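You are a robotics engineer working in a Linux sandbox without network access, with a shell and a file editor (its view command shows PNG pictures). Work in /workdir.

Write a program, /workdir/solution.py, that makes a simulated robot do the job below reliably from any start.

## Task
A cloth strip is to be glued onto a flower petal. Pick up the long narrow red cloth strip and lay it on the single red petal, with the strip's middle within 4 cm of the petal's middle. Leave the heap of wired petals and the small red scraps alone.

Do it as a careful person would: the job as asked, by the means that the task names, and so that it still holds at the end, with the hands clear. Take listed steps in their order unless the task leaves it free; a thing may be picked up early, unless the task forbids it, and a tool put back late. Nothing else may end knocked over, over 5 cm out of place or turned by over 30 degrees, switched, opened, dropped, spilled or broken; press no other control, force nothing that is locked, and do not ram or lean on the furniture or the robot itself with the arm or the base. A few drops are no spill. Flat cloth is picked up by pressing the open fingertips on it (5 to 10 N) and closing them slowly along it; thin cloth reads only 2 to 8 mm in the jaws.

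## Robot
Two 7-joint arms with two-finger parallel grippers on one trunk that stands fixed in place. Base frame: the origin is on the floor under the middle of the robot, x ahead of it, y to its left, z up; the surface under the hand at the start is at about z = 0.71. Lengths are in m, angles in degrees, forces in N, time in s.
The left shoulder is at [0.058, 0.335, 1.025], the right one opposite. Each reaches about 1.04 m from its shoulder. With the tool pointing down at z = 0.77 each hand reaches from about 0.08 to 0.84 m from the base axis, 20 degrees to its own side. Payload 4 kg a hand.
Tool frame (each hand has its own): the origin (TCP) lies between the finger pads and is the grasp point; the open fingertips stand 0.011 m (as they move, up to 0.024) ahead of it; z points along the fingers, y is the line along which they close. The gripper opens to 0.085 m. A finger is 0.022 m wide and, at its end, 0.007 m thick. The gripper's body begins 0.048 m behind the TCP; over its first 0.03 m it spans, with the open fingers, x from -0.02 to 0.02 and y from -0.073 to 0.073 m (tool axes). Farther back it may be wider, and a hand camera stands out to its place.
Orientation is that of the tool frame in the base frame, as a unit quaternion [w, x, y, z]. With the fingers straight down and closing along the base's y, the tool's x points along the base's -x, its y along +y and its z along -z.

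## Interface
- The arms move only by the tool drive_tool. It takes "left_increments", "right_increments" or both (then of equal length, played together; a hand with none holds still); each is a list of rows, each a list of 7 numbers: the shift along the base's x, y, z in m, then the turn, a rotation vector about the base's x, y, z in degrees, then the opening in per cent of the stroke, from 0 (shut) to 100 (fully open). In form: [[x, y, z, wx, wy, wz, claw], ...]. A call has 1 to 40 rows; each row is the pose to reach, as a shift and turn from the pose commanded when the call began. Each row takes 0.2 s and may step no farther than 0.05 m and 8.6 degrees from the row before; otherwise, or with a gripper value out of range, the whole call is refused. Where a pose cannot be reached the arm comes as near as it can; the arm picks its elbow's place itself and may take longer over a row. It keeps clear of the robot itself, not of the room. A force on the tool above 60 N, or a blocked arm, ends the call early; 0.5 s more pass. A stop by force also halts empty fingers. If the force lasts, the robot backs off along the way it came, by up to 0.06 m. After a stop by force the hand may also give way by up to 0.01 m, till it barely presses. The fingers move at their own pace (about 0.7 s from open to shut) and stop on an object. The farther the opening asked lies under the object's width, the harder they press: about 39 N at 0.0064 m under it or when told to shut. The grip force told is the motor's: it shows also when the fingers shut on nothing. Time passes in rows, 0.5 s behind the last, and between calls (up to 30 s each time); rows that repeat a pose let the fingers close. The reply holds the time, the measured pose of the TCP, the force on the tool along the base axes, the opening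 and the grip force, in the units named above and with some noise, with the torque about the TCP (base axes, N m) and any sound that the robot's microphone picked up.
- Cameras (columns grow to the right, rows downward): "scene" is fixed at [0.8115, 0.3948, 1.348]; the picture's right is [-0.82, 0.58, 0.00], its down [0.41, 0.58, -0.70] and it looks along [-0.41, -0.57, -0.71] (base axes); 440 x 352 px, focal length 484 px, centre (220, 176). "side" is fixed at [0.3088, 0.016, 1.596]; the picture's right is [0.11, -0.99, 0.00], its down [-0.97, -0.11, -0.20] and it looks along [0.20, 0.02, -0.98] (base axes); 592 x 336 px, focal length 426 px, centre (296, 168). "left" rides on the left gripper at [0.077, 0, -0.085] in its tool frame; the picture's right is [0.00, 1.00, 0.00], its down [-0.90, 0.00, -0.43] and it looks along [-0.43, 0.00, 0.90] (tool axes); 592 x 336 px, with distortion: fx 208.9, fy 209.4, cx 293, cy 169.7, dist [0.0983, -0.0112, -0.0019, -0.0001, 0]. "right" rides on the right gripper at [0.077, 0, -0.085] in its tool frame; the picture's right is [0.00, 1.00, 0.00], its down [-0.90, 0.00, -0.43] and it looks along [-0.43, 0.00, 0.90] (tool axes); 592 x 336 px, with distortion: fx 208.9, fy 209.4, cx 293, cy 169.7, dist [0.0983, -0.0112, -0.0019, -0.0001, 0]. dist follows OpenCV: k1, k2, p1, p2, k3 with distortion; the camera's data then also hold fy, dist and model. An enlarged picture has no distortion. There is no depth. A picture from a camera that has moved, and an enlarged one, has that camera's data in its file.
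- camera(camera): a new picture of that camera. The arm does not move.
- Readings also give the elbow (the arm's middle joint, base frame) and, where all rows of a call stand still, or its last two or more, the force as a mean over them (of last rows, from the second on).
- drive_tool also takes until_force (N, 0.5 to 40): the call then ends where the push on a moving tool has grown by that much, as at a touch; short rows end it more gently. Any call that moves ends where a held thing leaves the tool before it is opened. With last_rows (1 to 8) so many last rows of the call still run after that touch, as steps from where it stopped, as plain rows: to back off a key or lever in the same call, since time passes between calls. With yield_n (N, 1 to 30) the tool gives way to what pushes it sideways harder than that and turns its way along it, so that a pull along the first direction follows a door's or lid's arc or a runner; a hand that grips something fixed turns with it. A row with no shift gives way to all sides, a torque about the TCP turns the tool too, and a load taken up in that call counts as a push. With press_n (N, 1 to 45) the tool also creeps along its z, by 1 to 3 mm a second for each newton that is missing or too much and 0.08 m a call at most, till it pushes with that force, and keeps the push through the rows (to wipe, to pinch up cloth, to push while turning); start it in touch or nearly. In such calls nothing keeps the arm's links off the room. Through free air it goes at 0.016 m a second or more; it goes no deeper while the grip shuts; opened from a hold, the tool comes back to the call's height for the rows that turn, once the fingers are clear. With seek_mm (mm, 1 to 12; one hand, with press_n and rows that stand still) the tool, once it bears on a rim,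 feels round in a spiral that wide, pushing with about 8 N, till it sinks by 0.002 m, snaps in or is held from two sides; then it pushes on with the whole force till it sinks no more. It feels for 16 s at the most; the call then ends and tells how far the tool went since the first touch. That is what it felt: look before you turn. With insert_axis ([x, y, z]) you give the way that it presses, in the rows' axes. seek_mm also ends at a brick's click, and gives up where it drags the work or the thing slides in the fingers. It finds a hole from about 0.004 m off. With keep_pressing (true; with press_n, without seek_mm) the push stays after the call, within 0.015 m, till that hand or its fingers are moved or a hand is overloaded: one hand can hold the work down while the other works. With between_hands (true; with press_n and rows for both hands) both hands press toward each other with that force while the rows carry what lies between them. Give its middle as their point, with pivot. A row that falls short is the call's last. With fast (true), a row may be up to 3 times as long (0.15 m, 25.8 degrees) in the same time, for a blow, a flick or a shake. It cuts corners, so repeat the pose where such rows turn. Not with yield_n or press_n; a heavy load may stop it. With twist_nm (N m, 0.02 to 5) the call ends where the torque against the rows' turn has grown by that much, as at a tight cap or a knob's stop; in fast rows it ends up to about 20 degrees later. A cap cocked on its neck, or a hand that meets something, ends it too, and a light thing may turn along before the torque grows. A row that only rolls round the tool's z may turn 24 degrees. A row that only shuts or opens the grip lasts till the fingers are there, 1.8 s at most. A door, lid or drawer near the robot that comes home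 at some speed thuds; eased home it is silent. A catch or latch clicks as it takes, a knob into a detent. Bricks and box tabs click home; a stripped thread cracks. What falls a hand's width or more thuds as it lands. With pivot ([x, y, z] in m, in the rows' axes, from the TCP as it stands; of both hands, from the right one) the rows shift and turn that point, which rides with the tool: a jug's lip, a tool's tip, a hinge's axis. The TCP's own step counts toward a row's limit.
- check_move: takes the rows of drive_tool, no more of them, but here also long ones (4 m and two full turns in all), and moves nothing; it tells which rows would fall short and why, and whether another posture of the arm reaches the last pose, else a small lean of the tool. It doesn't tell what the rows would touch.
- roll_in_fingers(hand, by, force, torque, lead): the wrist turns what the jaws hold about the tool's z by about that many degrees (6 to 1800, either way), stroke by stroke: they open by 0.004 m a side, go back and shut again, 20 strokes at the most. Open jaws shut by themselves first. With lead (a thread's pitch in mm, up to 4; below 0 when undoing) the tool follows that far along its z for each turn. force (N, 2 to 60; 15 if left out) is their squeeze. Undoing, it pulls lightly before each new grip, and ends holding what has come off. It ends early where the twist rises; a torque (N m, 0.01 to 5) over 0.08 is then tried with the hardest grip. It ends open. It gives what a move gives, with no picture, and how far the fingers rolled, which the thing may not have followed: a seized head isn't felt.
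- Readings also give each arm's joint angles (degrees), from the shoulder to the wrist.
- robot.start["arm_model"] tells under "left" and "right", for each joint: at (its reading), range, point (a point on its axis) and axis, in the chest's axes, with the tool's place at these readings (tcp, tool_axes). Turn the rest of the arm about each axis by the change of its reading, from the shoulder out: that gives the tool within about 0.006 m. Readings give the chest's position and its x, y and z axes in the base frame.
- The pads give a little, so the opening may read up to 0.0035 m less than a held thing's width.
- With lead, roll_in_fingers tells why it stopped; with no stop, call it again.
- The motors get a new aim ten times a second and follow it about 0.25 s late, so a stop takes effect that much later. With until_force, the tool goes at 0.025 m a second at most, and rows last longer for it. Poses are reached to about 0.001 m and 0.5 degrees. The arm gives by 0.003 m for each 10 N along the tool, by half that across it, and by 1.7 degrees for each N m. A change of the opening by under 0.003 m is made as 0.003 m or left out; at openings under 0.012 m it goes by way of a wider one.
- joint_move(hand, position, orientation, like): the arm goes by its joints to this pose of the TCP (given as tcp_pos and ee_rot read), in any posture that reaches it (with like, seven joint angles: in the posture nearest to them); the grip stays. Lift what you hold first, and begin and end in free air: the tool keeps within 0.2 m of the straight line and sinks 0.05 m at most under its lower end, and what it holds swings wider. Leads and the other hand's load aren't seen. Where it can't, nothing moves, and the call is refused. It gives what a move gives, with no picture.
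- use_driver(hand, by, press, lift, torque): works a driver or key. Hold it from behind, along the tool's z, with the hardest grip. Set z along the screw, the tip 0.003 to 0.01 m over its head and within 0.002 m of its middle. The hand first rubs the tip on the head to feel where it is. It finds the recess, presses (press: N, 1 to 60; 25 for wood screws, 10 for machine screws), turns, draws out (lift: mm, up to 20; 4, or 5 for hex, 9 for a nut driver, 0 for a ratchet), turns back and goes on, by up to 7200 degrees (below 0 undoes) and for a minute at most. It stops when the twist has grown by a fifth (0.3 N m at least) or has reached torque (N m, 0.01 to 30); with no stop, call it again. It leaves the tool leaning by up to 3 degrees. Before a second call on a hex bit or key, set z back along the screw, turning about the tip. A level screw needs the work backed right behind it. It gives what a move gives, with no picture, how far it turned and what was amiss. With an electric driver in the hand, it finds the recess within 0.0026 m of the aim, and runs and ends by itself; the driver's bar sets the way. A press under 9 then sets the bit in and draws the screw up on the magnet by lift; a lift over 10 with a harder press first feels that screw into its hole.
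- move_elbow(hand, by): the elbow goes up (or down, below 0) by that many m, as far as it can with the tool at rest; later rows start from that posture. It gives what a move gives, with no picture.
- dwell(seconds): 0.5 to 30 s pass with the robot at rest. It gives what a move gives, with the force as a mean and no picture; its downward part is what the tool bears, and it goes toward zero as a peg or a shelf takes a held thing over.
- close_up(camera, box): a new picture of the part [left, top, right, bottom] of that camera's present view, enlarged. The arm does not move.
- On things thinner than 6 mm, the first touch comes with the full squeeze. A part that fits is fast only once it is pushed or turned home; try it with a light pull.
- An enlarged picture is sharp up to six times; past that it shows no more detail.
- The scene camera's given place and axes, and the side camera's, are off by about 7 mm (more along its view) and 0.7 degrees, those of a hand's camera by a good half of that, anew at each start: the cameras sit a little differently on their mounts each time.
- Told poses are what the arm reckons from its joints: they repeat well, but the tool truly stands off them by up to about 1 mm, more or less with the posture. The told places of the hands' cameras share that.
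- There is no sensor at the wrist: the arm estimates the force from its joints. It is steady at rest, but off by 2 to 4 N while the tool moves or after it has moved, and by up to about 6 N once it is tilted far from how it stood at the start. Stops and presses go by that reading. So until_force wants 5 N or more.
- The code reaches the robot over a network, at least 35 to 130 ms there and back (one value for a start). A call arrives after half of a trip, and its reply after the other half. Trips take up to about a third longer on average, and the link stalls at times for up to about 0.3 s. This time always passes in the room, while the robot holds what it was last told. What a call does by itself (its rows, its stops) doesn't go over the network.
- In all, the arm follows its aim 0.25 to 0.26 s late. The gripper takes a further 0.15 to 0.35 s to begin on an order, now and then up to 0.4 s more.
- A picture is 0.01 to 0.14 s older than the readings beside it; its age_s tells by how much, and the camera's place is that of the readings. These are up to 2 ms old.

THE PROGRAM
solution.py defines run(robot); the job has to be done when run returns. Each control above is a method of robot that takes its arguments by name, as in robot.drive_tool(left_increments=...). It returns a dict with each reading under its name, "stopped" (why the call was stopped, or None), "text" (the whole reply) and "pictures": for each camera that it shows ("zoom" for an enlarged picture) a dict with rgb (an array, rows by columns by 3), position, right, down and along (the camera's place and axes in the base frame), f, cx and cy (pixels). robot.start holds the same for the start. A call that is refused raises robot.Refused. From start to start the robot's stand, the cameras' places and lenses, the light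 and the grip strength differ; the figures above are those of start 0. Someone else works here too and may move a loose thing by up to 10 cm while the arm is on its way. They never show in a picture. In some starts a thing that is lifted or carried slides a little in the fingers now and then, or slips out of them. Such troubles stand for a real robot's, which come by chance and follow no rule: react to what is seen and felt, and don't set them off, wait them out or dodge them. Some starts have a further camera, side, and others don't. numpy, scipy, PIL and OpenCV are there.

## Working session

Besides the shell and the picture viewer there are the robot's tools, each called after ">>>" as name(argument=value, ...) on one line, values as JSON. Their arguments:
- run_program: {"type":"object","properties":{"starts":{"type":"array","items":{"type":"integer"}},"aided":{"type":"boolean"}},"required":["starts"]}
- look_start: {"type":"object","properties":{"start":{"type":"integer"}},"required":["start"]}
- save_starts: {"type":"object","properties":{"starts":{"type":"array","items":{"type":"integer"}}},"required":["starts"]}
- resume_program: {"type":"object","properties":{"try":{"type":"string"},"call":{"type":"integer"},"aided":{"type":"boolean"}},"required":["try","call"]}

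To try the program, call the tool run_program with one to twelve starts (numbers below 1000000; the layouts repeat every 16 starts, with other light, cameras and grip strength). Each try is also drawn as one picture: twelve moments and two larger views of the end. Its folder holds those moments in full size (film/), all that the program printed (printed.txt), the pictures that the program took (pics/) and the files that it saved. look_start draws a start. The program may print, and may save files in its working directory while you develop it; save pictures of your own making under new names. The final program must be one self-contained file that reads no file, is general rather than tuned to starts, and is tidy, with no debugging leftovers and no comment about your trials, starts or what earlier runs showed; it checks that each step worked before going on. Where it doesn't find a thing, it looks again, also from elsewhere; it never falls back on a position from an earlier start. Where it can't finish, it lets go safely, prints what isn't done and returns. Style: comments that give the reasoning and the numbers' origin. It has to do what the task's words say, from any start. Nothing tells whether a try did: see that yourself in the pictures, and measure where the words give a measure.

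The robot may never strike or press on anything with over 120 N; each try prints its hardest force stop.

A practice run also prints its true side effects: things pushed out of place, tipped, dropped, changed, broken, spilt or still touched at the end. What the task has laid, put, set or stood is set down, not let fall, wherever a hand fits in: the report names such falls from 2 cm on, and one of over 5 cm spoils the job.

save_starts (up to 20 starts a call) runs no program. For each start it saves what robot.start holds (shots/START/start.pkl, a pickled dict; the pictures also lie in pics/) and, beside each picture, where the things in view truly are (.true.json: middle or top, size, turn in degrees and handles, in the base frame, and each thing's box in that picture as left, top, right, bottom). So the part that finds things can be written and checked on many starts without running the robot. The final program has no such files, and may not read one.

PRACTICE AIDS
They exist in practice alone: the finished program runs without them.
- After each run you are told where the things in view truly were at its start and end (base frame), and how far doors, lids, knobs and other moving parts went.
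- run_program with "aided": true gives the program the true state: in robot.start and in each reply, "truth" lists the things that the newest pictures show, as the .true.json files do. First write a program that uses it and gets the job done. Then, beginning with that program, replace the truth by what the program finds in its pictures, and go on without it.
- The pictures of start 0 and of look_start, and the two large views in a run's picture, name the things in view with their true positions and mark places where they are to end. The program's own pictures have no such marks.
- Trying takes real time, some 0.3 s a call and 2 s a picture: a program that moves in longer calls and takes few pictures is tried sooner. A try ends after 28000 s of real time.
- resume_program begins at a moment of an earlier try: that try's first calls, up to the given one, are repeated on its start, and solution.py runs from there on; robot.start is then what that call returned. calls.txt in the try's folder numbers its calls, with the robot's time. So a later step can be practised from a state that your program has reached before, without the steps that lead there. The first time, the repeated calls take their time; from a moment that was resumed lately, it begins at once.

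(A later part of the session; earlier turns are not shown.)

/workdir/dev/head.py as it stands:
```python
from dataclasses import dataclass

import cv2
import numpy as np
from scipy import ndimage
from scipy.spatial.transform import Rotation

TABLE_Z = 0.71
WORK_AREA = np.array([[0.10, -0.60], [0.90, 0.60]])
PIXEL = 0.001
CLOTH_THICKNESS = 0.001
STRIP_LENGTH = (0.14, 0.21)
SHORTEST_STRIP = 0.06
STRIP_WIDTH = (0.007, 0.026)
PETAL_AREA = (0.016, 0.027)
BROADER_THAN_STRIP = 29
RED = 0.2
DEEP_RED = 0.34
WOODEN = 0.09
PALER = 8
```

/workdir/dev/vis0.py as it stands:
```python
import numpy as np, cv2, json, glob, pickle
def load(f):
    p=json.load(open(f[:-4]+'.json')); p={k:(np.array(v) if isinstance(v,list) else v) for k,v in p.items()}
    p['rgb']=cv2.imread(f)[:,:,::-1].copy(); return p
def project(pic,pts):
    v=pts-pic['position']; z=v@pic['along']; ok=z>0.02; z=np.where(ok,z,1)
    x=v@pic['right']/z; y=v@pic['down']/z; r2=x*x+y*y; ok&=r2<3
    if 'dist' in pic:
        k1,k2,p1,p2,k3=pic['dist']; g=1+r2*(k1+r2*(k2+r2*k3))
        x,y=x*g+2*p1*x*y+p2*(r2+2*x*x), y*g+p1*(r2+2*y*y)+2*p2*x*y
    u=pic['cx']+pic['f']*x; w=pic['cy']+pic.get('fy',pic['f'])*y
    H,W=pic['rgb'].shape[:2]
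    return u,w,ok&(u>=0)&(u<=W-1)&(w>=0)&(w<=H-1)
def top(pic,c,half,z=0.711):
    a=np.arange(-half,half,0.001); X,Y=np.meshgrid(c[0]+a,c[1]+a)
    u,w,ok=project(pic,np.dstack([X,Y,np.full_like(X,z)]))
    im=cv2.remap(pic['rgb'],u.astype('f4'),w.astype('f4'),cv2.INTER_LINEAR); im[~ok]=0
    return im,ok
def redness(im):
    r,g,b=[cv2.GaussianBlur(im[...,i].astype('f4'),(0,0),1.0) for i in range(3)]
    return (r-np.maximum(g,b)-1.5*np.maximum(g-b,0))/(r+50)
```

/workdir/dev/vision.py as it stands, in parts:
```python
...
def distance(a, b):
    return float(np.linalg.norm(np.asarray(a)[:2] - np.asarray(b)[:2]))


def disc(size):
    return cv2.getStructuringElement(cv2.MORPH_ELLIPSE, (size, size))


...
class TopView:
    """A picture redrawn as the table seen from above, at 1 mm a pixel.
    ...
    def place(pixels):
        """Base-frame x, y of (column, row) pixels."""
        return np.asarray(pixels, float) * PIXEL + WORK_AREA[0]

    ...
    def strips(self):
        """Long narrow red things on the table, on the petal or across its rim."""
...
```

```bash
cd /workdir/dev; cat > t3.py <<'E'
import sys,glob,json,time,os
exec(open('head.py').read()+open('vision.py').read())
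from vis0 import load
def truth(s):
    for f in glob.glob(f'../shots/{s}/pics/*.true.json'):
        for t in json.load(open(f))['things']:
            if t['name']=='cloth strip': return np.array(t['centre'][:2])
R={'P+':[],'P-':[],'S+':[],'S-':[]}
orig=TopView._on_table
def feat(v,blob):
    ring=(cv2.dilate(blob,np.ones((41,41),np.uint8))>0)&(cv2.dilate(v.red,disc(9))==0)&v.seen
    inner=cv2.erode(blob,disc(9))>0
    rough=np.abs(v.redness-cv2.GaussianBlur(v.redness,(0,0),6))
    i2=cv2.erode(blob,disc(25))>0
    return [np.median(v.redness[blob>0]), (v.redness[ring]>0.1).mean() if ring.any() else 1, v.wooden[ring].mean() if ring.any() else 1, np.mean(rough[i2]) if i2.any() else 0, (~v.seen[cv2.dilate(blob,disc(9))>0]).any()]
def hook(v,blob):
    ok=orig(v,blob)
    if ok:
        m=v.place(cv2.findNonZero(blob)[:,0].mean(0)); kind='P' if (blob&v.broad).sum()>5000 else 'S'
        good=distance(m,c+([0.008,0.251] if kind=='P' else 0))<0.08
        R[kind+'+-'[not good]].append(feat(v,blob))
    return ok
TopView._on_table=hook
for s in range(36):
    c=truth(s)
    for cam in ['scene','side','left','right']:
        v=TopView(load(f'../shots/{s}/pics/000_{cam}.png'),0.71); v.strips()
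np.set_printoptions(precision=3,suppress=True)
for k,a in R.items():
    a=np.array(a,float); print(k,len(a)); print(np.percentile(a,[0,5,50,95,100],axis=0))
print(np.array([r for r in R['S-'] if not r[4]],float)); print(np.array(R['P-'],float))
E
python3 t3.py
```

```text
P+ 110
[[0.452 0.    0.    0.003 0.   ]
 [0.569 0.    0.    0.003 0.   ]
 [0.697 0.    0.    0.004 0.   ]
 [0.724 0.    0.    0.006 1.   ]
 [0.736 0.027 0.    0.007 1.   ]]
P- 12
[[0.507 0.    0.119 0.007 0.   ]
 [0.519 0.    0.128 0.007 0.   ]
 [0.627 0.    0.206 0.009 0.   ]
 [0.654 0.025 0.246 0.047 1.   ]
 [0.654 0.028 0.259 0.049 1.   ]]
S+ 110
[[0.294 0.    0.    0.    0.   ]
 [0.384 0.    0.    0.    0.   ]
 [0.543 0.    0.    0.    0.   ]
 [0.619 0.    0.    0.    1.   ]
 [0.636 0.001 0.    0.106 1.   ]]
S- 36
[[0.209 0.    0.    0.    0.   ]
 [0.212 0.    0.    0.    0.   ]
 [0.232 0.102 0.    0.    0.5  ]
 [0.698 0.815 0.307 0.031 1.   ]
 [0.719 1.    0.325 0.109 1.   ]]
[[0.219 0.15  0.022 0.003 0.   ]
 [0.246 0.001 0.    0.016 0.   ]
 [0.209 0.445 0.307 0.    0.   ]
 [0.222 0.155 0.325 0.    0.   ]
 [0.398 0.003 0.038 0.109 0.   ]
 [0.234 0.306 0.303 0.    0.   ]
 [0.301 0.012 0.285 0.    0.   ]
 [0.228 0.161 0.088 0.012 0.   ]
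 [0.218 0.18  0.07  0.    0.   ]
 [0.226 0.391 0.    0.021 0.   ]
 [0.236 0.061 0.    0.    0.   ]
 [0.218 0.26  0.307 0.    0.   ]
 [0.539 0.    0.233 0.    0.   ]
 [0.212 0.252 0.025 0.    0.   ]
 [0.23  0.019 0.251 0.    0.   ]
 [0.218 0.753 0.    0.    0.   ]
 [0.418 0.    0.    0.    0.   ]
 [0.398 0.    0.    0.    0.   ]]
[[0.63  0.    0.236 0.009 0.   ]
 [0.629 0.002 0.191 0.007 0.   ]
 [0.529 0.028 0.22  0.049 0.   ]
 [0.622 0.    0.135 0.008 0.   ]
 [0.507 0.    0.259 0.046 0.   ]
 [0.641 0.    0.166 0.008 0.   ]
 [0.653 0.    0.142 0.009 0.   ]
 [0.651 0.    0.171 0.009 0.   ]
 [0.654 0.    0.221 0.007 0.   ]
 [0.618 0.    0.119 0.019 1.   ]
 [0.617 0.022 0.221 0.008 0.   ]
 [0.625 0.    0.226 0.009 1.   ]]
```

```bash
cd /workdir && ls -la . dev && cat dev/head.py && cat dev/vision.py
```

```text
.:
total 36
drwxr-xr-x  7 agent agent 4096 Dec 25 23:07 .
drwxr-xr-x 22 root  root  4096 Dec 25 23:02 ..
drwxr-xr-x  2 agent agent 4096 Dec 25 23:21 dev
drwxr-xr-x  2 agent agent 4096 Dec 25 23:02 pics
drwxr-xr-x 17 agent agent 4096 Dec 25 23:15 runs
drwxr-xr-x 38 agent agent 4096 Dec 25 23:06 shots
-rw-r--r--  1 agent agent 4665 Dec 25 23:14 solution.py
drwxr-xr-x  3 agent agent 4096 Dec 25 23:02 start0

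dev:
total 13192
drwxr-xr-x 2 agent agent    4096 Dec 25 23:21 .
drwxr-xr-x 7 agent agent    4096 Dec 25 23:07 ..
-rw-r--r-- 1 agent agent 1315242 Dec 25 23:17 a.png
-rw-r--r-- 1 agent agent  665153 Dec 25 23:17 b.png
-rw-r--r-- 1 agent agent    1772 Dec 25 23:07 e1.py
-rw-r--r-- 1 agent agent    1593 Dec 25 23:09 e2.py
-rw-r--r-- 1 agent agent    1796 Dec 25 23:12 e3.py
-rw-r--r-- 1 agent agent    2329 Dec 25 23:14 e4.py
-rw-r--r-- 1 agent agent     424 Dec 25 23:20 head.py
-rw-r--r-- 1 agent agent    2336 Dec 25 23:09 lib.py
-rw-r--r-- 1 agent agent 2464610 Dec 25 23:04 m_left.png
-rw-r--r-- 1 agent agent 2421964 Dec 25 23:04 m_right.png
-rw-r--r-- 1 agent agent 3751139 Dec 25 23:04 m_scene.png
-rw-r--r-- 1 agent agent 2806287 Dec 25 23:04 m_side.png
-rw-r--r-- 1 agent agent    1284 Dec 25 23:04 mont.py
-rw-r--r-- 1 agent agent     675 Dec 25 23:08 sheet.py
-rw-r--r-- 1 agent agent    1282 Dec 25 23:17 t1.py
-rw-r--r-- 1 agent agent     767 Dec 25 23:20 t2.py
-rw-r--r-- 1 agent agent    1538 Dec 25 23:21 t3.py
-rw-r--r-- 1 agent agent    1092 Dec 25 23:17 vis0.py
-rw-r--r-- 1 agent agent    8681 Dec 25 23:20 vision.py
from dataclasses import dataclass

import cv2
import numpy as np
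from scipy import ndimage
from scipy.spatial.transform import Rotation

TABLE_Z = 0.71
WORK_AREA = np.array([[0.10, -0.60], [0.90, 0.60]])
PIXEL = 0.001
CLOTH_THICKNESS = 0.001
STRIP_LENGTH = (0.14, 0.21)
SHORTEST_STRIP = 0.06
STRIP_WIDTH = (0.007, 0.026)
PETAL_AREA = (0.016, 0.027)
BROADER_THAN_STRIP = 29
RED = 0.2
DEEP_RED = 0.34
WOODEN = 0.09
PALER = 8

# ---------------------------------------------------------------- seeing

@dataclass
class Petal:
    middle: np.ndarray  # x, y in the base frame
    heading: float      # of its long axis, degrees from the base's x
    area: float         # of its convex outline, m^2
    whole: bool         # not cut by the picture's edge, and of full size


@dataclass
class Strip:
    line: np.ndarray    # points along its centre line, 1 mm apart
    on_petal: np.ndarray  # for each of these points: is the petal under it?

    @property
    def length(self):
        return len(self.line) * PIXEL

    @property
    def middle(self):
        return self.line[len(self.line) // 2]

    def heading_at(self, index):
        """Direction over the 5 cm round a point: about what a pinch spans."""
        ahead = self.line[min(index + 25, len(self.line) - 1)]
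        return heading_of(ahead - self.line[max(index - 25, 0)])


def heading_of(vector):
    return float(np.degrees(np.arctan2(vector[1], vector[0])))


def direction(heading):
    return np.array([np.cos(np.radians(heading)), np.sin(np.radians(heading))])


def distance(a, b):
    return float(np.linalg.norm(np.asarray(a)[:2] - np.asarray(b)[:2]))


def disc(size):
    return cv2.getStructuringElement(cv2.MORPH_ELLIPSE, (size, size))


def blobs(mask, least):
    """The connected parts of a mask that have at least so many pixels."""
    count, labels, stats, _ = cv2.connectedComponentsWithStats(mask)
    return [(labels == i).astype(np.uint8) for i in range(1, count)
            if stats[i, cv2.CC_STAT_AREA] >= least]


def project(picture, points):
    """Columns and rows of base-frame points, and whether they are in view."""
    rays = points - picture["position"]
    depth = rays @ picture["along"]
    in_view = depth > 0.02
    depth = np.where(in_view, depth, 1.0)
    x, y = rays @ picture["right"] / depth, rays @ picture["down"] / depth
    r2 = x * x + y * y
    if picture.get("dist") is not None:
        in_view &= r2 < 3.0  # past the corners the lens model folds back
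        k1, k2, p1, p2, k3 = picture["dist"]
        gain = 1 + r2 * (k1 + r2 * (k2 + r2 * k3))
        x, y = (x * gain + 2 * p1 * x * y + p2 * (r2 + 2 * x * x),
                y * gain + p1 * (r2 + 2 * y * y) + 2 * p2 * x * y)
    column = picture["cx"] + picture["f"] * x
    row = picture["cy"] + picture.get("fy", picture["f"]) * y
    height, width = picture["rgb"].shape[:2]
    in_view &= (column >= 0) & (column <= width - 1) & (row >= 0) & (row <= height - 1)
    return column.astype(np.float32), row.astype(np.float32), in_view


class TopView:
    """A picture redrawn as the table seen from above, at 1 mm a pixel.

    Strip and petal are flat, so they show their true place, size and shape
    here, whichever camera took the picture.
    """

    def __init__(self, picture, table_z):
        x, y = np.meshgrid(*(np.arange(low, high, PIXEL) for low, high in zip(*WORK_AREA)))
        points = np.dstack([x, y, np.full_like(x, table_z + CLOTH_THICKNESS)])
        column, row, seen = project(picture, points)
        # Rays flatter than 1 in 2 smear a small scrap out into a long streak.
        eye = picture["position"]
        seen &= np.hypot(x - eye[0], y - eye[1]) < 2 * (eye[2] - table_z)
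        rgb = cv2.remap(np.ascontiguousarray(picture["rgb"]), column, row, cv2.INTER_LINEAR)
        r, g, b = cv2.split(cv2.GaussianBlur(rgb.astype(np.float32), (0, 0), 1.2))
        self.seen = seen
        # Red's lead over the other colours, as a share so that the light's
        # strength cancels. Green over blue counts against it (wood, the orange
        # glue gun); the 50 keeps the grain in dark parts from counting.
        self.redness = (r - np.maximum(g, b) - 1.5 * np.maximum(g - b, 0)) / (r + 50)
        self.red = ((self.redness > RED) & seen).astype(np.uint8)
        self.paleness = (g + b) / 2
        self.wooden = (g - b) / (r + 50) > WOODEN
        self.broad = cv2.morphologyEx(self.red, cv2.MORPH_OPEN, disc(BROADER_THAN_STRIP))
        self.petal_mask = np.zeros_like(self.red)
        self.petals = self._find_petals()

    @staticmethod
    def place(pixels):
        """Base-frame x, y of (column, row) pixels."""
        return np.asarray(pixels, float) * PIXEL + WORK_AREA[0]

    @staticmethod
    def sample(image, places):
        """An image's values at base-frame places; 0 outside the work area."""
        column, row = ((np.asarray(places) - WORK_AREA[0]) / PIXEL).T
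        return ndimage.map_coordinates(image, [row, column], order=0)

    def _on_table(self, blob):
        """The heap and the scraps lie on a wooden board, the two things that
        we want on the grey table: look at the 2 cm round the blob."""
        ring = (cv2.dilate(blob, np.ones((41, 41), np.uint8)) > 0) & self.seen & (self.red == 0)
        return not ring.any() or self.wooden[ring].mean() < 0.25

    def _find_petals(self):
        petals = []
        for blob in blobs(self.broad, 0.4 * PETAL_AREA[0] / PIXEL ** 2):
            # The convex outline closes the notch that a finger may hide.
            hull = cv2.convexHull(cv2.findNonZero(blob))
            moments = cv2.moments(hull)
            area = moments["m00"] * PIXEL ** 2
            if (area > PETAL_AREA[1] or blob.sum() < 0.8 * moments["m00"]
                    or np.median(self.redness[blob > 0]) < DEEP_RED or not self._on_table(blob)):
                continue
            middle = self.place([moments["m10"] / moments["m00"], moments["m01"] / moments["m00"]])
            cut = (~self.seen[cv2.dilate(blob, disc(5)) > 0]).any()
            petals.append(Petal(middle, self._long_axis(hull, middle), area,
                                area >= PETAL_AREA[0] and not cut))
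            self.petal_mask |= blob
        return petals

    def _long_axis(self, hull, middle):
        """The longest chord through the middle: the strip overhangs least there."""
        inside = cv2.fillConvexPoly(np.zeros_like(self.red), hull, 1)
        steps = np.arange(-0.15, 0.15, PIXEL / 2)[:, None]
        chords = [float(self.sample(inside, middle + steps * direction(heading)).sum())
                  for heading in range(180)]
        return float(np.argmax(ndimage.gaussian_filter1d(chords, 6, mode="wrap")))

    def _pale_bands(self):
        """Where the petal is paler, over a strip's width, than on either side."""
        inner = cv2.erode(self.petal_mask, disc(7))  # the rim is mixed with grey
        bands = np.zeros_like(inner)
        if inner.any():
            left, top, width, height = cv2.boundingRect(inner)
            box = np.s_[top:top + height, left:left + width]
            pale, inside = self.paleness[box], inner[box] > 0
            # Taking the least and then the greatest value under a disc wipes
            # out narrow pale bands and leaves the broad light and shade.
            least = cv2.erode(np.where(inside, pale, np.float32(255)), disc(BROADER_THAN_STRIP + 6))
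            ground = cv2.dilate(np.where(inside, least, np.float32(0)), disc(BROADER_THAN_STRIP + 6))
            bands[box] = inside & (pale - ground > PALER)
        return bands

    def strips(self):
        """Long narrow red things on the table, on the petal or across its rim."""
        marks = (self.red & (1 - self.broad)) | self._pale_bands()
        marks = cv2.morphologyEx(marks, cv2.MORPH_OPEN, disc(7))  # drops specks and slivers
        strips = []
        # The shadow of a crease or the petal's rim breaks the band for up to 2 cm.
        for group in blobs(cv2.dilate(marks, disc(21)), 2000):
            blob = group & marks
            line = self._centre_line(self.place(cv2.findNonZero(blob)[:, 0]))
            length = len(line) * PIXEL
            width = blob.sum() * PIXEL ** 2 / length
            if (SHORTEST_STRIP <= length <= STRIP_LENGTH[1]
                    and STRIP_WIDTH[0] <= width <= STRIP_WIDTH[1] and self._on_table(blob)):
                strips.append(Strip(line, self.sample(self.petal_mask, line) > 0))
        return strips

    @staticmethod
    def _centre_line(points):
        """A parabola through the points follows a bent or kinked strip too."""
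        mean = points.mean(axis=0)
        axes = np.linalg.svd(points - mean, full_matrices=False)[2]
        along, across = axes @ (points - mean).T
        steps = np.linspace(along.min(), along.max(), 50)
        curve = mean + np.c_[steps, np.polyval(np.polyfit(along, across, 2), steps)] @ axes
        arc = np.r_[0, np.cumsum(np.linalg.norm(np.diff(curve, axis=0), axis=1))]
        even = np.arange(0, arc[-1], PIXEL)
        return np.c_[np.interp(even, arc, curve[:, 0]), np.interp(even, arc, curve[:, 1])]
```

```bash
cd /workdir && cat dev/lib.py && cat dev/e4.py && cat dev/t2.py && cat dev/vis0.py && cat dev/sheet.py
```

```text
import numpy as np, cv2
from scipy.spatial.transform import Rotation as R
DOWN=R.from_quat([0,1,0,0])
def yawrot(deg): return R.from_euler('z',deg,degrees=True)*DOWN
def tip(w):
    lat=-0.005+w/2
    return 0.024-(0.05715-np.sqrt(0.05715**2-lat**2))
class B:
    def __init__(s,robot):
        s.r=robot; s.last=robot.start; s.claw={h:min(100,s.last[h+'_opening']/0.085*100) for h in('left','right')}; s.n=0
    def pos(s,h): return np.array(s.last[h+'_tcp_pos'])
    def rot(s,h):
        w,x,y,z=s.last[h+'_ee_rot']; return R.from_quat([x,y,z,w])
    def drive(s,h,rows,tag='',**k):
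        s.last=s.r.drive_tool(**{h+'_increments':[[float(v) for v in r] for r in rows]},**k)
        s.claw[h]=rows[-1][6]
        L=s.last
        print(tag,'t',L['time'],L[h+'_tcp_pos'],'F',L[h+'_force'],'op',L[h+'_opening'],'g',L[h+'_grip_force'],L['stopped'],list(L.get('pictures',{})),flush=True)
        return L
    def move(s,h,p,rot=None,claw=None,step=0.04,tag='',**k):
        d=np.array(p)-s.pos(h); w=np.zeros(3) if rot is None else (rot*s.rot(h).inv()).as_rotvec(degrees=True)
        n=int(max(1,np.ceil(np.linalg.norm(d)/step),np.ceil(np.linalg.norm(w)/8)))
        c=s.claw[h] if claw is None else claw
        return s.drive(h,[[*(d*i/n),*(w*i/n),c] for i in range(1,n+1)],tag,**k)
    def truth(s,name,L=None):
        T=(L or s.last)['truth']
        if isinstance(T,dict): T=T['things']
        return [t for t in T if t['name']==name]
    def zoom(s,cam,p,half):
        c=s.r.start['pictures'][cam] if cam in('scene','side') and cam in s.r.start.get('pictures',{}) else s.r.camera(camera=cam)['pictures'][cam]
        v=np.array(p)-c['position']; z=v@c['along']; u=c['cx']+c['f']*(v@c['right'])/z; w=c['cy']+c['f']*(v@c['down'])/z
        hp=half*c['f']/z; H,W=c['rgb'].shape[:2]
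        box=[int(max(0,u-hp)),int(max(0,w-hp)),int(min(W,u+hp)),int(min(H,w+hp))]
        return s.r.close_up(camera=cam,box=box)
def short(b,r):
    o=[]
    for n in('cloth strip','plain petal'):
        for t in b.truth(n,r):
            oc=np.array(t['own_corners'])
            o.append(f"{n[6:]} {t['centre']} top {t['top_z']} open {t['lies_open']} ends {np.round((oc[0]+oc[3])/2,3).tolist()} {np.round((oc[1]+oc[2])/2,3).tolist()}" if n=='cloth strip' else f"petal {t['centre']} top {t['top_z']} {oc[0].tolist()}")
    return ' | '.join(o)
def run(robot):
    b=B(robot); h='right'; T=0.71
    S={}
    def snap(tag,cams=('right',)):
        for c in cams:
            r=robot.camera(camera=c)
            print('   #',tag,c,short(b,r))
            for n in('cloth strip','plain petal'):
                t=b.truth(n,r)
                if t: S[n]=t[0]
    def strip():
        st=S['cloth strip']; oc=np.array(st['own_corners']); d=oc[0]-oc[1]; d[2]=0; d/=np.linalg.norm(d)
        if d[0]<0: d=-d
        return np.array(st['centre']),np.degrees(np.arctan2(d[1],d[0]))-90
    b.move('left',[0.38,0.38,1.0],tag='park')
    snap('park',('left','scene'))
    b.move(h,[0.42,-0.08,0.98],tag='survey'); snap('survey')
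    w=0.03
    for k in range(3):
        g,yaw=strip()
        b.move(h,[g[0],g[1],T+0.10],yawrot(yaw),claw=w/0.085*100,tag='over'); snap('over')
        g,yaw=strip()
        b.move(h,[g[0],g[1],T+tip(w)+0.012],yawrot(yaw),tag='near'); snap('near')
        if np.linalg.norm(strip()[0]-g)<0.005: break
    b.move(h,[g[0],g[1],T+tip(w)-0.008],step=0.002,tag='touch',until_force=5)
    b.drive(h,[[0,0,0,0,0,0,b.claw[h]]]*5,'press',press_n=7); snap('press')
    c0=b.claw[h]; n=8
    b.drive(h,[[0,0,0,0,0,0,c0*max(0,1-i/n)] for i in range(1,n+4)],'close',press_n=7); snap('closed')
    p=b.pos(h)
    b.move(h,p+[0,0,0.075],step=0.01,tag='lift'); snap('lift',('right','left'))
    pc=np.array(S['plain petal']['centre'])
    b.move(h,[pc[0],pc[1],p[2]+0.075],yawrot(-90),step=0.02,tag='carry'); snap('carry',('right','left','scene'))
    if b.last['stopped'] or b.last['right_opening']<0.0008:
        print(b.last['text'])
        b.move(h,b.pos(h)+[0,0,0.1],claw=100); snap('lost',('right','left','scene')); b.zoom('scene',S['cloth strip']['centre'],0.12); return
    pc=np.array(S['plain petal']['centre'])
    b.move(h,[pc[0],pc[1],p[2]+0.075],yawrot(-90),step=0.02,tag='carry')
    b.move(h,[pc[0],pc[1],p[2]+0.010],step=0.006,tag='dn'); snap('dn')
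    b.move(h,[pc[0],pc[1],p[2]-0.006],step=0.002,tag='touch',until_force=5)
    b.drive(h,[[0,0,0,0,0,0,7+(c0-7)*min(1,i/n)] for i in range(1,n+2)],'open',press_n=4); snap('open')
    b.move(h,b.pos(h)+[0,0,0.12],step=0.02,tag='up'); snap('up',('right','left'))
    b.move(h,b.pos(h)+[0,-0.06,0.03],claw=100,tag='up'); snap('up2',('right','scene'))
    b.zoom('right',pc,0.12); b.zoom('left',pc,0.12)
import sys,glob,json,time,os
exec(open('head.py').read()+open('vision.py').read())
from vis0 import load
def truth(s):
    for f in glob.glob(f'../shots/{s}/pics/*.true.json'):
        for t in json.load(open(f))['things']:
            if t['name']=='cloth strip': return np.array(t['centre'][:2])
for s in range(36):
    c=truth(s); o=f'{s:2d} '
    for cam in ['scene','side','left','right']:
        v=TopView(load(f'../shots/{s}/pics/000_{cam}.png'),0.71)
        o+=f'|{cam[:2]} '
        for p in v.petals: o+=f"{'P' if p.whole else 'p'}{np.round((p.middle-c-[0.008,0.251])*1000).astype(int).tolist()} a{p.area*1e4:.0f} h{p.heading:.0f} "
        for t in v.strips(): o+=f"S{np.round((t.middle-c)*1000).astype(int).tolist()} l{t.length*1000:.0f} "
    print(o)
import numpy as np, cv2, json, glob, pickle
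def load(f):
    p=json.load(open(f[:-4]+'.json')); p={k:(np.array(v) if isinstance(v,list) else v) for k,v in p.items()}
    p['rgb']=cv2.imread(f)[:,:,::-1].copy(); return p
def project(pic,pts):
    v=pts-pic['position']; z=v@pic['along']; ok=z>0.02; z=np.where(ok,z,1)
    x=v@pic['right']/z; y=v@pic['down']/z; r2=x*x+y*y; ok&=r2<3
    if 'dist' in pic:
        k1,k2,p1,p2,k3=pic['dist']; g=1+r2*(k1+r2*(k2+r2*k3))
        x,y=x*g+2*p1*x*y+p2*(r2+2*x*x), y*g+p1*(r2+2*y*y)+2*p2*x*y
    u=pic['cx']+pic['f']*x; w=pic['cy']+pic.get('fy',pic['f'])*y
    H,W=pic['rgb'].shape[:2]
    return u,w,ok&(u>=0)&(u<=W-1)&(w>=0)&(w<=H-1)
def top(pic,c,half,z=0.711):
    a=np.arange(-half,half,0.001); X,Y=np.meshgrid(c[0]+a,c[1]+a)
    u,w,ok=project(pic,np.dstack([X,Y,np.full_like(X,z)]))
    im=cv2.remap(pic['rgb'],u.astype('f4'),w.astype('f4'),cv2.INTER_LINEAR); im[~ok]=0
    return im,ok
def redness(im):
    r,g,b=[cv2.GaussianBlur(im[...,i].astype('f4'),(0,0),1.0) for i in range(3)]
    return (r-np.maximum(g,b)-1.5*np.maximum(g-b,0))/(r+50)
import sys,glob,cv2,numpy as np,os
# sheet.py out cols width files...
out,cols,W=sys.argv[1],int(sys.argv[2]),int(sys.argv[3])
ims=[]
for f in sys.argv[4:]:
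    im=cv2.imread(f); im=cv2.resize(im,(W,int(W*im.shape[0]/im.shape[1])),interpolation=cv2.INTER_AREA)
    lab=(f.split('/')[-3][-12:]+' ' if f.count('/')>=2 else '')+os.path.basename(f)[:-4]
    cv2.putText(im,lab,(4,14),0,0.45,(0,255,255),1); ims.append(im)
rows=[]
for i in range(0,len(ims),cols):
    r=ims[i:i+cols]; H=max(x.shape[0] for x in r)
    r=[np.pad(x,((0,H-x.shape[0]),(0,0),(0,0))) for x in r]+[np.zeros((H,W,3),np.uint8)]*(cols-len(r))
    rows.append(np.hstack(r))
cv2.imwrite(out,np.vstack(rows))
```

```bash
cd /workdir && ls runs runs/006_start0 runs/006_start0/pics && cat runs/006_start0/printed.txt | cut -c1-260 && cat dev/t3.py
```

```text
runs:
003_start2
004_start2
005_start2
006_start0
006_start1
006_start10
006_start11
006_start15
006_start3
006_start4
006_start5
006_start6
006_start7
006_start8
006_start9

runs/006_start0:
calls.txt
film
film.png
pics
printed.txt
solution.py

runs/006_start0/pics:
000_left.json
000_left.png
000_right.json
000_right.png
000_scene.json
000_scene.png
000_side.json
000_side.png
002_left.json
002_left.png
003_scene.json
003_scene.png
005_right.json
005_right.png
007_right.json
007_right.png
010_right.json
010_right.png
013_right.json
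013_right.png
016_right.json
016_right.png
018_right.json
018_right.png
019_left.json
019_left.png
022_right.json
022_right.png
023_left.json
023_left.png
024_scene.json
024_scene.png
027_right.json
027_right.png
031_right.json
031_right.png
033_right.json
033_right.png
034_left.json
034_left.png
037_right.json
037_right.png
038_scene.json
038_scene.png
039_right.json
039_right.png
040_zoom.json
040_zoom.png
041_left.json
041_left.png
042_zoom.json
042_zoom.png
park t 2.0 [0.3796, 0.3799, 0.9999] F [1.4, 1.0, -0.5] op 0.0853 g 0.0 None []
   # park left strip [0.5, -0.15, 0.711] top 0.712 open 1.0 ends [0.583, -0.128, 0.711] [0.417, -0.172, 0.71] | petal [0.511, 0.1, 0.712] top 0.715 [0.444, 0.145, 0.71]
   # park scene strip [0.5, -0.15, 0.711] top 0.712 open 1.0 ends [0.583, -0.128, 0.711] [0.417, -0.172, 0.71] | petal [0.511, 0.1, 0.712] top 0.715 [0.444, 0.145, 0.71]
survey t 4.2 [0.4193, -0.0795, 0.9803] F [1.7, -1.0, 0.0] op 0.0853 g 0.0 None []
   # survey right strip [0.5, -0.15, 0.711] top 0.712 open 1.0 ends [0.583, -0.128, 0.711] [0.417, -0.172, 0.71] | petal [0.511, 0.1, 0.712] top 0.715 [0.444, 0.145, 0.71]
over t 7.0 [0.5011, -0.1498, 0.8096] F [1.8, 0.4, -2.6] op 0.0304 g 0.0 None []
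   # over right strip [0.5, -0.15, 0.711] top 0.712 open 1.0 ends [0.583, -0.128, 0.711] [0.417, -0.172, 0.71] | petal [0.511, 0.1, 0.712] top 0.715 [0.444, 0.145, 0.71]
near t 8.3 [0.499, -0.15, 0.7448] F [0.8, 0.0, -2.6] op 0.0304 g 0.1 None []
   # near right strip [0.5, -0.15, 0.711] top 0.712 open 1.0 ends [0.583, -0.128, 0.711] [0.417, -0.172, 0.71] | petal [0.511, 0.1, 0.712] top 0.715 [0.444, 0.145, 0.71]
touch t 10.7 [0.5004, -0.1503, 0.7344] F [0.5, 0.1, -2.5] op 0.0304 g 0.2 stopped in row 8 (right hand): the force on the tool changed by as much as was asked; the commanded pose now lies on the row's line, as far along as the tool got []
press t 12.3 [0.5007, -0.1503, 0.7343] F [-0.9, -0.1, 6.8] op 0.0304 g 1.6 None []
   # press right strip [0.501, -0.15, 0.711] top 0.712 open 1.0 ends [0.584, -0.128, 0.711] [0.418, -0.172, 0.71] | petal [0.511, 0.1, 0.712] top 0.715 [0.444, 0.145, 0.71]
close t 17.6 [0.502, -0.15, 0.7347] F [-0.1, -1.7, 6.4] op 0.0012 g 38.7 None []
   # closed right strip [0.502, -0.149, 0.711] top 0.719 open 1.0 ends [0.57, -0.13, 0.711] [0.432, -0.164, 0.71] | petal [0.511, 0.1, 0.712] top 0.715 [0.444, 0.145, 0.71]
lift t 20.0 [0.5, -0.1504, 0.805] F [1.0, 0.3, -3.7] op 0.0012 g 39.0 None []
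   # lift right strip [0.493, -0.149, 0.762] top 0.789 open 0.81 ends [0.534, -0.13, 0.718] [0.429, -0.162, 0.758] | petal [0.511, 0.1, 0.712] top 0.715 [0.444, 0.145, 0.71]
   # lift left strip [0.493, -0.149, 0.763] top 0.789 open 0.81 ends [0.535, -0.128, 0.718] [0.429, -0.162, 0.758] | petal [0.511, 0.1, 0.712] top 0.715 [0.444, 0.145, 0.71]
carry t 23.4 [0.5113, 0.1001, 0.8096] F [1.2, -0.3, -1.7] op 0.0012 g 39.0 None []
   # carry right strip [0.503, 0.101, 0.767] top 0.793 open 0.83 ends [0.552, 0.11, 0.723] [0.438, 0.102, 0.762] | petal [0.511, 0.1, 0.712] top 0.715 [0.444, 0.145, 0.71]
   # carry left strip [0.503, 0.101, 0.766] top 0.793 open 0.8 ends [0.549, 0.11, 0.721] [0.438, 0.102, 0.759] | petal [0.511, 0.1, 0.712] top 0.715 [0.444, 0.145, 0.71]
   # carry scene strip [0.503, 0.101, 0.767] top 0.793 open 0.79 ends [0.549, 0.11, 0.721] [0.438, 0.102, 0.761] | petal [0.511, 0.1, 0.712] top 0.715 [0.444, 0.145, 0.71]
carry t 24.6 [0.5108, 0.1002, 0.8094] F [1.7, -0.8, -1.7] op 0.0012 g 38.0 None []
dn t 27.4 [0.5111, 0.0989, 0.7438] F [0.8, 0.4, 0.1] op 0.0012 g 39.0 None []
   # dn right strip [0.509, 0.102, 0.716] top 0.728 open 1.0 ends [0.58, 0.12, 0.714] [0.434, 0.1, 0.711] | petal [0.511, 0.1, 0.712] top 0.715 [0.444, 0.145, 0.71]
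touch t 29.9 [0.5113, 0.101, 0.7364] F [1.0, 0.5, 1.7] op 0.0012 g 39.0 stopped in row 8 (right hand): the force on the tool changed by as much as was asked; the commanded pose now lies on the row's line, as far along as the tool got []
open t 32.5 [0.5116, 0.1007, 0.7345] F [0.7, -0.5, 3.4] op 0.0304 g 0.1 None []
   # open right strip [0.508, 0.099, 0.712] top 0.714 open 1.0 ends [0.594, 0.108, 0.712] [0.422, 0.092, 0.711] | petal [0.511, 0.101, 0.711] top 0.715 [0.446, 0.15, 0.71]
up t 34.4 [0.5108, 0.1005, 0.8523] F [1.8, -0.5, -1.4] op 0.0304 g 0.1 None []
   # up right strip [0.507, 0.098, 0.714] top 0.718 open 1.0 ends [0.591, 0.106, 0.712] [0.422, 0.094, 0.711] | petal [0.511, 0.101, 0.712] top 0.715 [0.446, 0.15, 0.71]
   # up left strip [0.507, 0.098, 0.714] top 0.718 open 1.0 ends [0.591, 0.106, 0.712] [0.422, 0.094, 0.711] | petal [0.511, 0.101, 0.712] top 0.715 [0.446, 0.15, 0.71]
up t 36.1 [0.5113, 0.0404, 0.8822] F [0.0, 0.2, -1.9] op 0.0847 g 0.0 None []
   # up2 right strip [0.507, 0.098, 0.714] top 0.718 open 1.0 ends [0.591, 0.106, 0.712] [0.422, 0.094, 0.711] | petal [0.511, 0.101, 0.712] top 0.715 [0.446, 0.15, 0.71]
   # up2 scene strip [0.507, 0.098, 0.714] top 0.718 open 1.0 ends [0.591, 0.106, 0.712] [0.422, 0.094, 0.711] | petal [0.511, 0.101, 0.712] top 0.715 [0.446, 0.15, 0.71]
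import sys,glob,json,time,os
exec(open('head.py').read()+open('vision.py').read())
from vis0 import load
def truth(s):
    for f in glob.glob(f'../shots/{s}/pics/*.true.json'):
        for t in json.load(open(f))['things']:
            if t['name']=='cloth strip': return np.array(t['centre'][:2])
R={'P+':[],'P-':[],'S+':[],'S-':[]}
orig=TopView._on_table
def feat(v,blob):
    ring=(cv2.dilate(blob,np.ones((41,41),np.uint8))>0)&(cv2.dilate(v.red,disc(9))==0)&v.seen
    inner=cv2.erode(blob,disc(9))>0
    rough=np.abs(v.redness-cv2.GaussianBlur(v.redness,(0,0),6))
    i2=cv2.erode(blob,disc(25))>0
    return [np.median(v.redness[blob>0]), (v.redness[ring]>0.1).mean() if ring.any() else 1, v.wooden[ring].mean() if ring.any() else 1, np.mean(rough[i2]) if i2.any() else 0, (~v.seen[cv2.dilate(blob,disc(9))>0]).any()]
def hook(v,blob):
    ok=orig(v,blob)
    if ok:
        m=v.place(cv2.findNonZero(blob)[:,0].mean(0)); kind='P' if (blob&v.broad).sum()>5000 else 'S'
        good=distance(m,c+([0.008,0.251] if kind=='P' else 0))<0.08
        R[kind+'+-'[not good]].append(feat(v,blob))
    return ok
TopView._on_table=hook
for s in range(36):
    c=truth(s)
    for cam in ['scene','side','left','right']:
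        v=TopView(load(f'../shots/{s}/pics/000_{cam}.png'),0.71); v.strips()
np.set_printoptions(precision=3,suppress=True)
for k,a in R.items():
    a=np.array(a,float); print(k,len(a)); print(np.percentile(a,[0,5,50,95,100],axis=0))
print(np.array([r for r in R['S-'] if not r[4]],float)); print(np.array(R['P-'],float))
```

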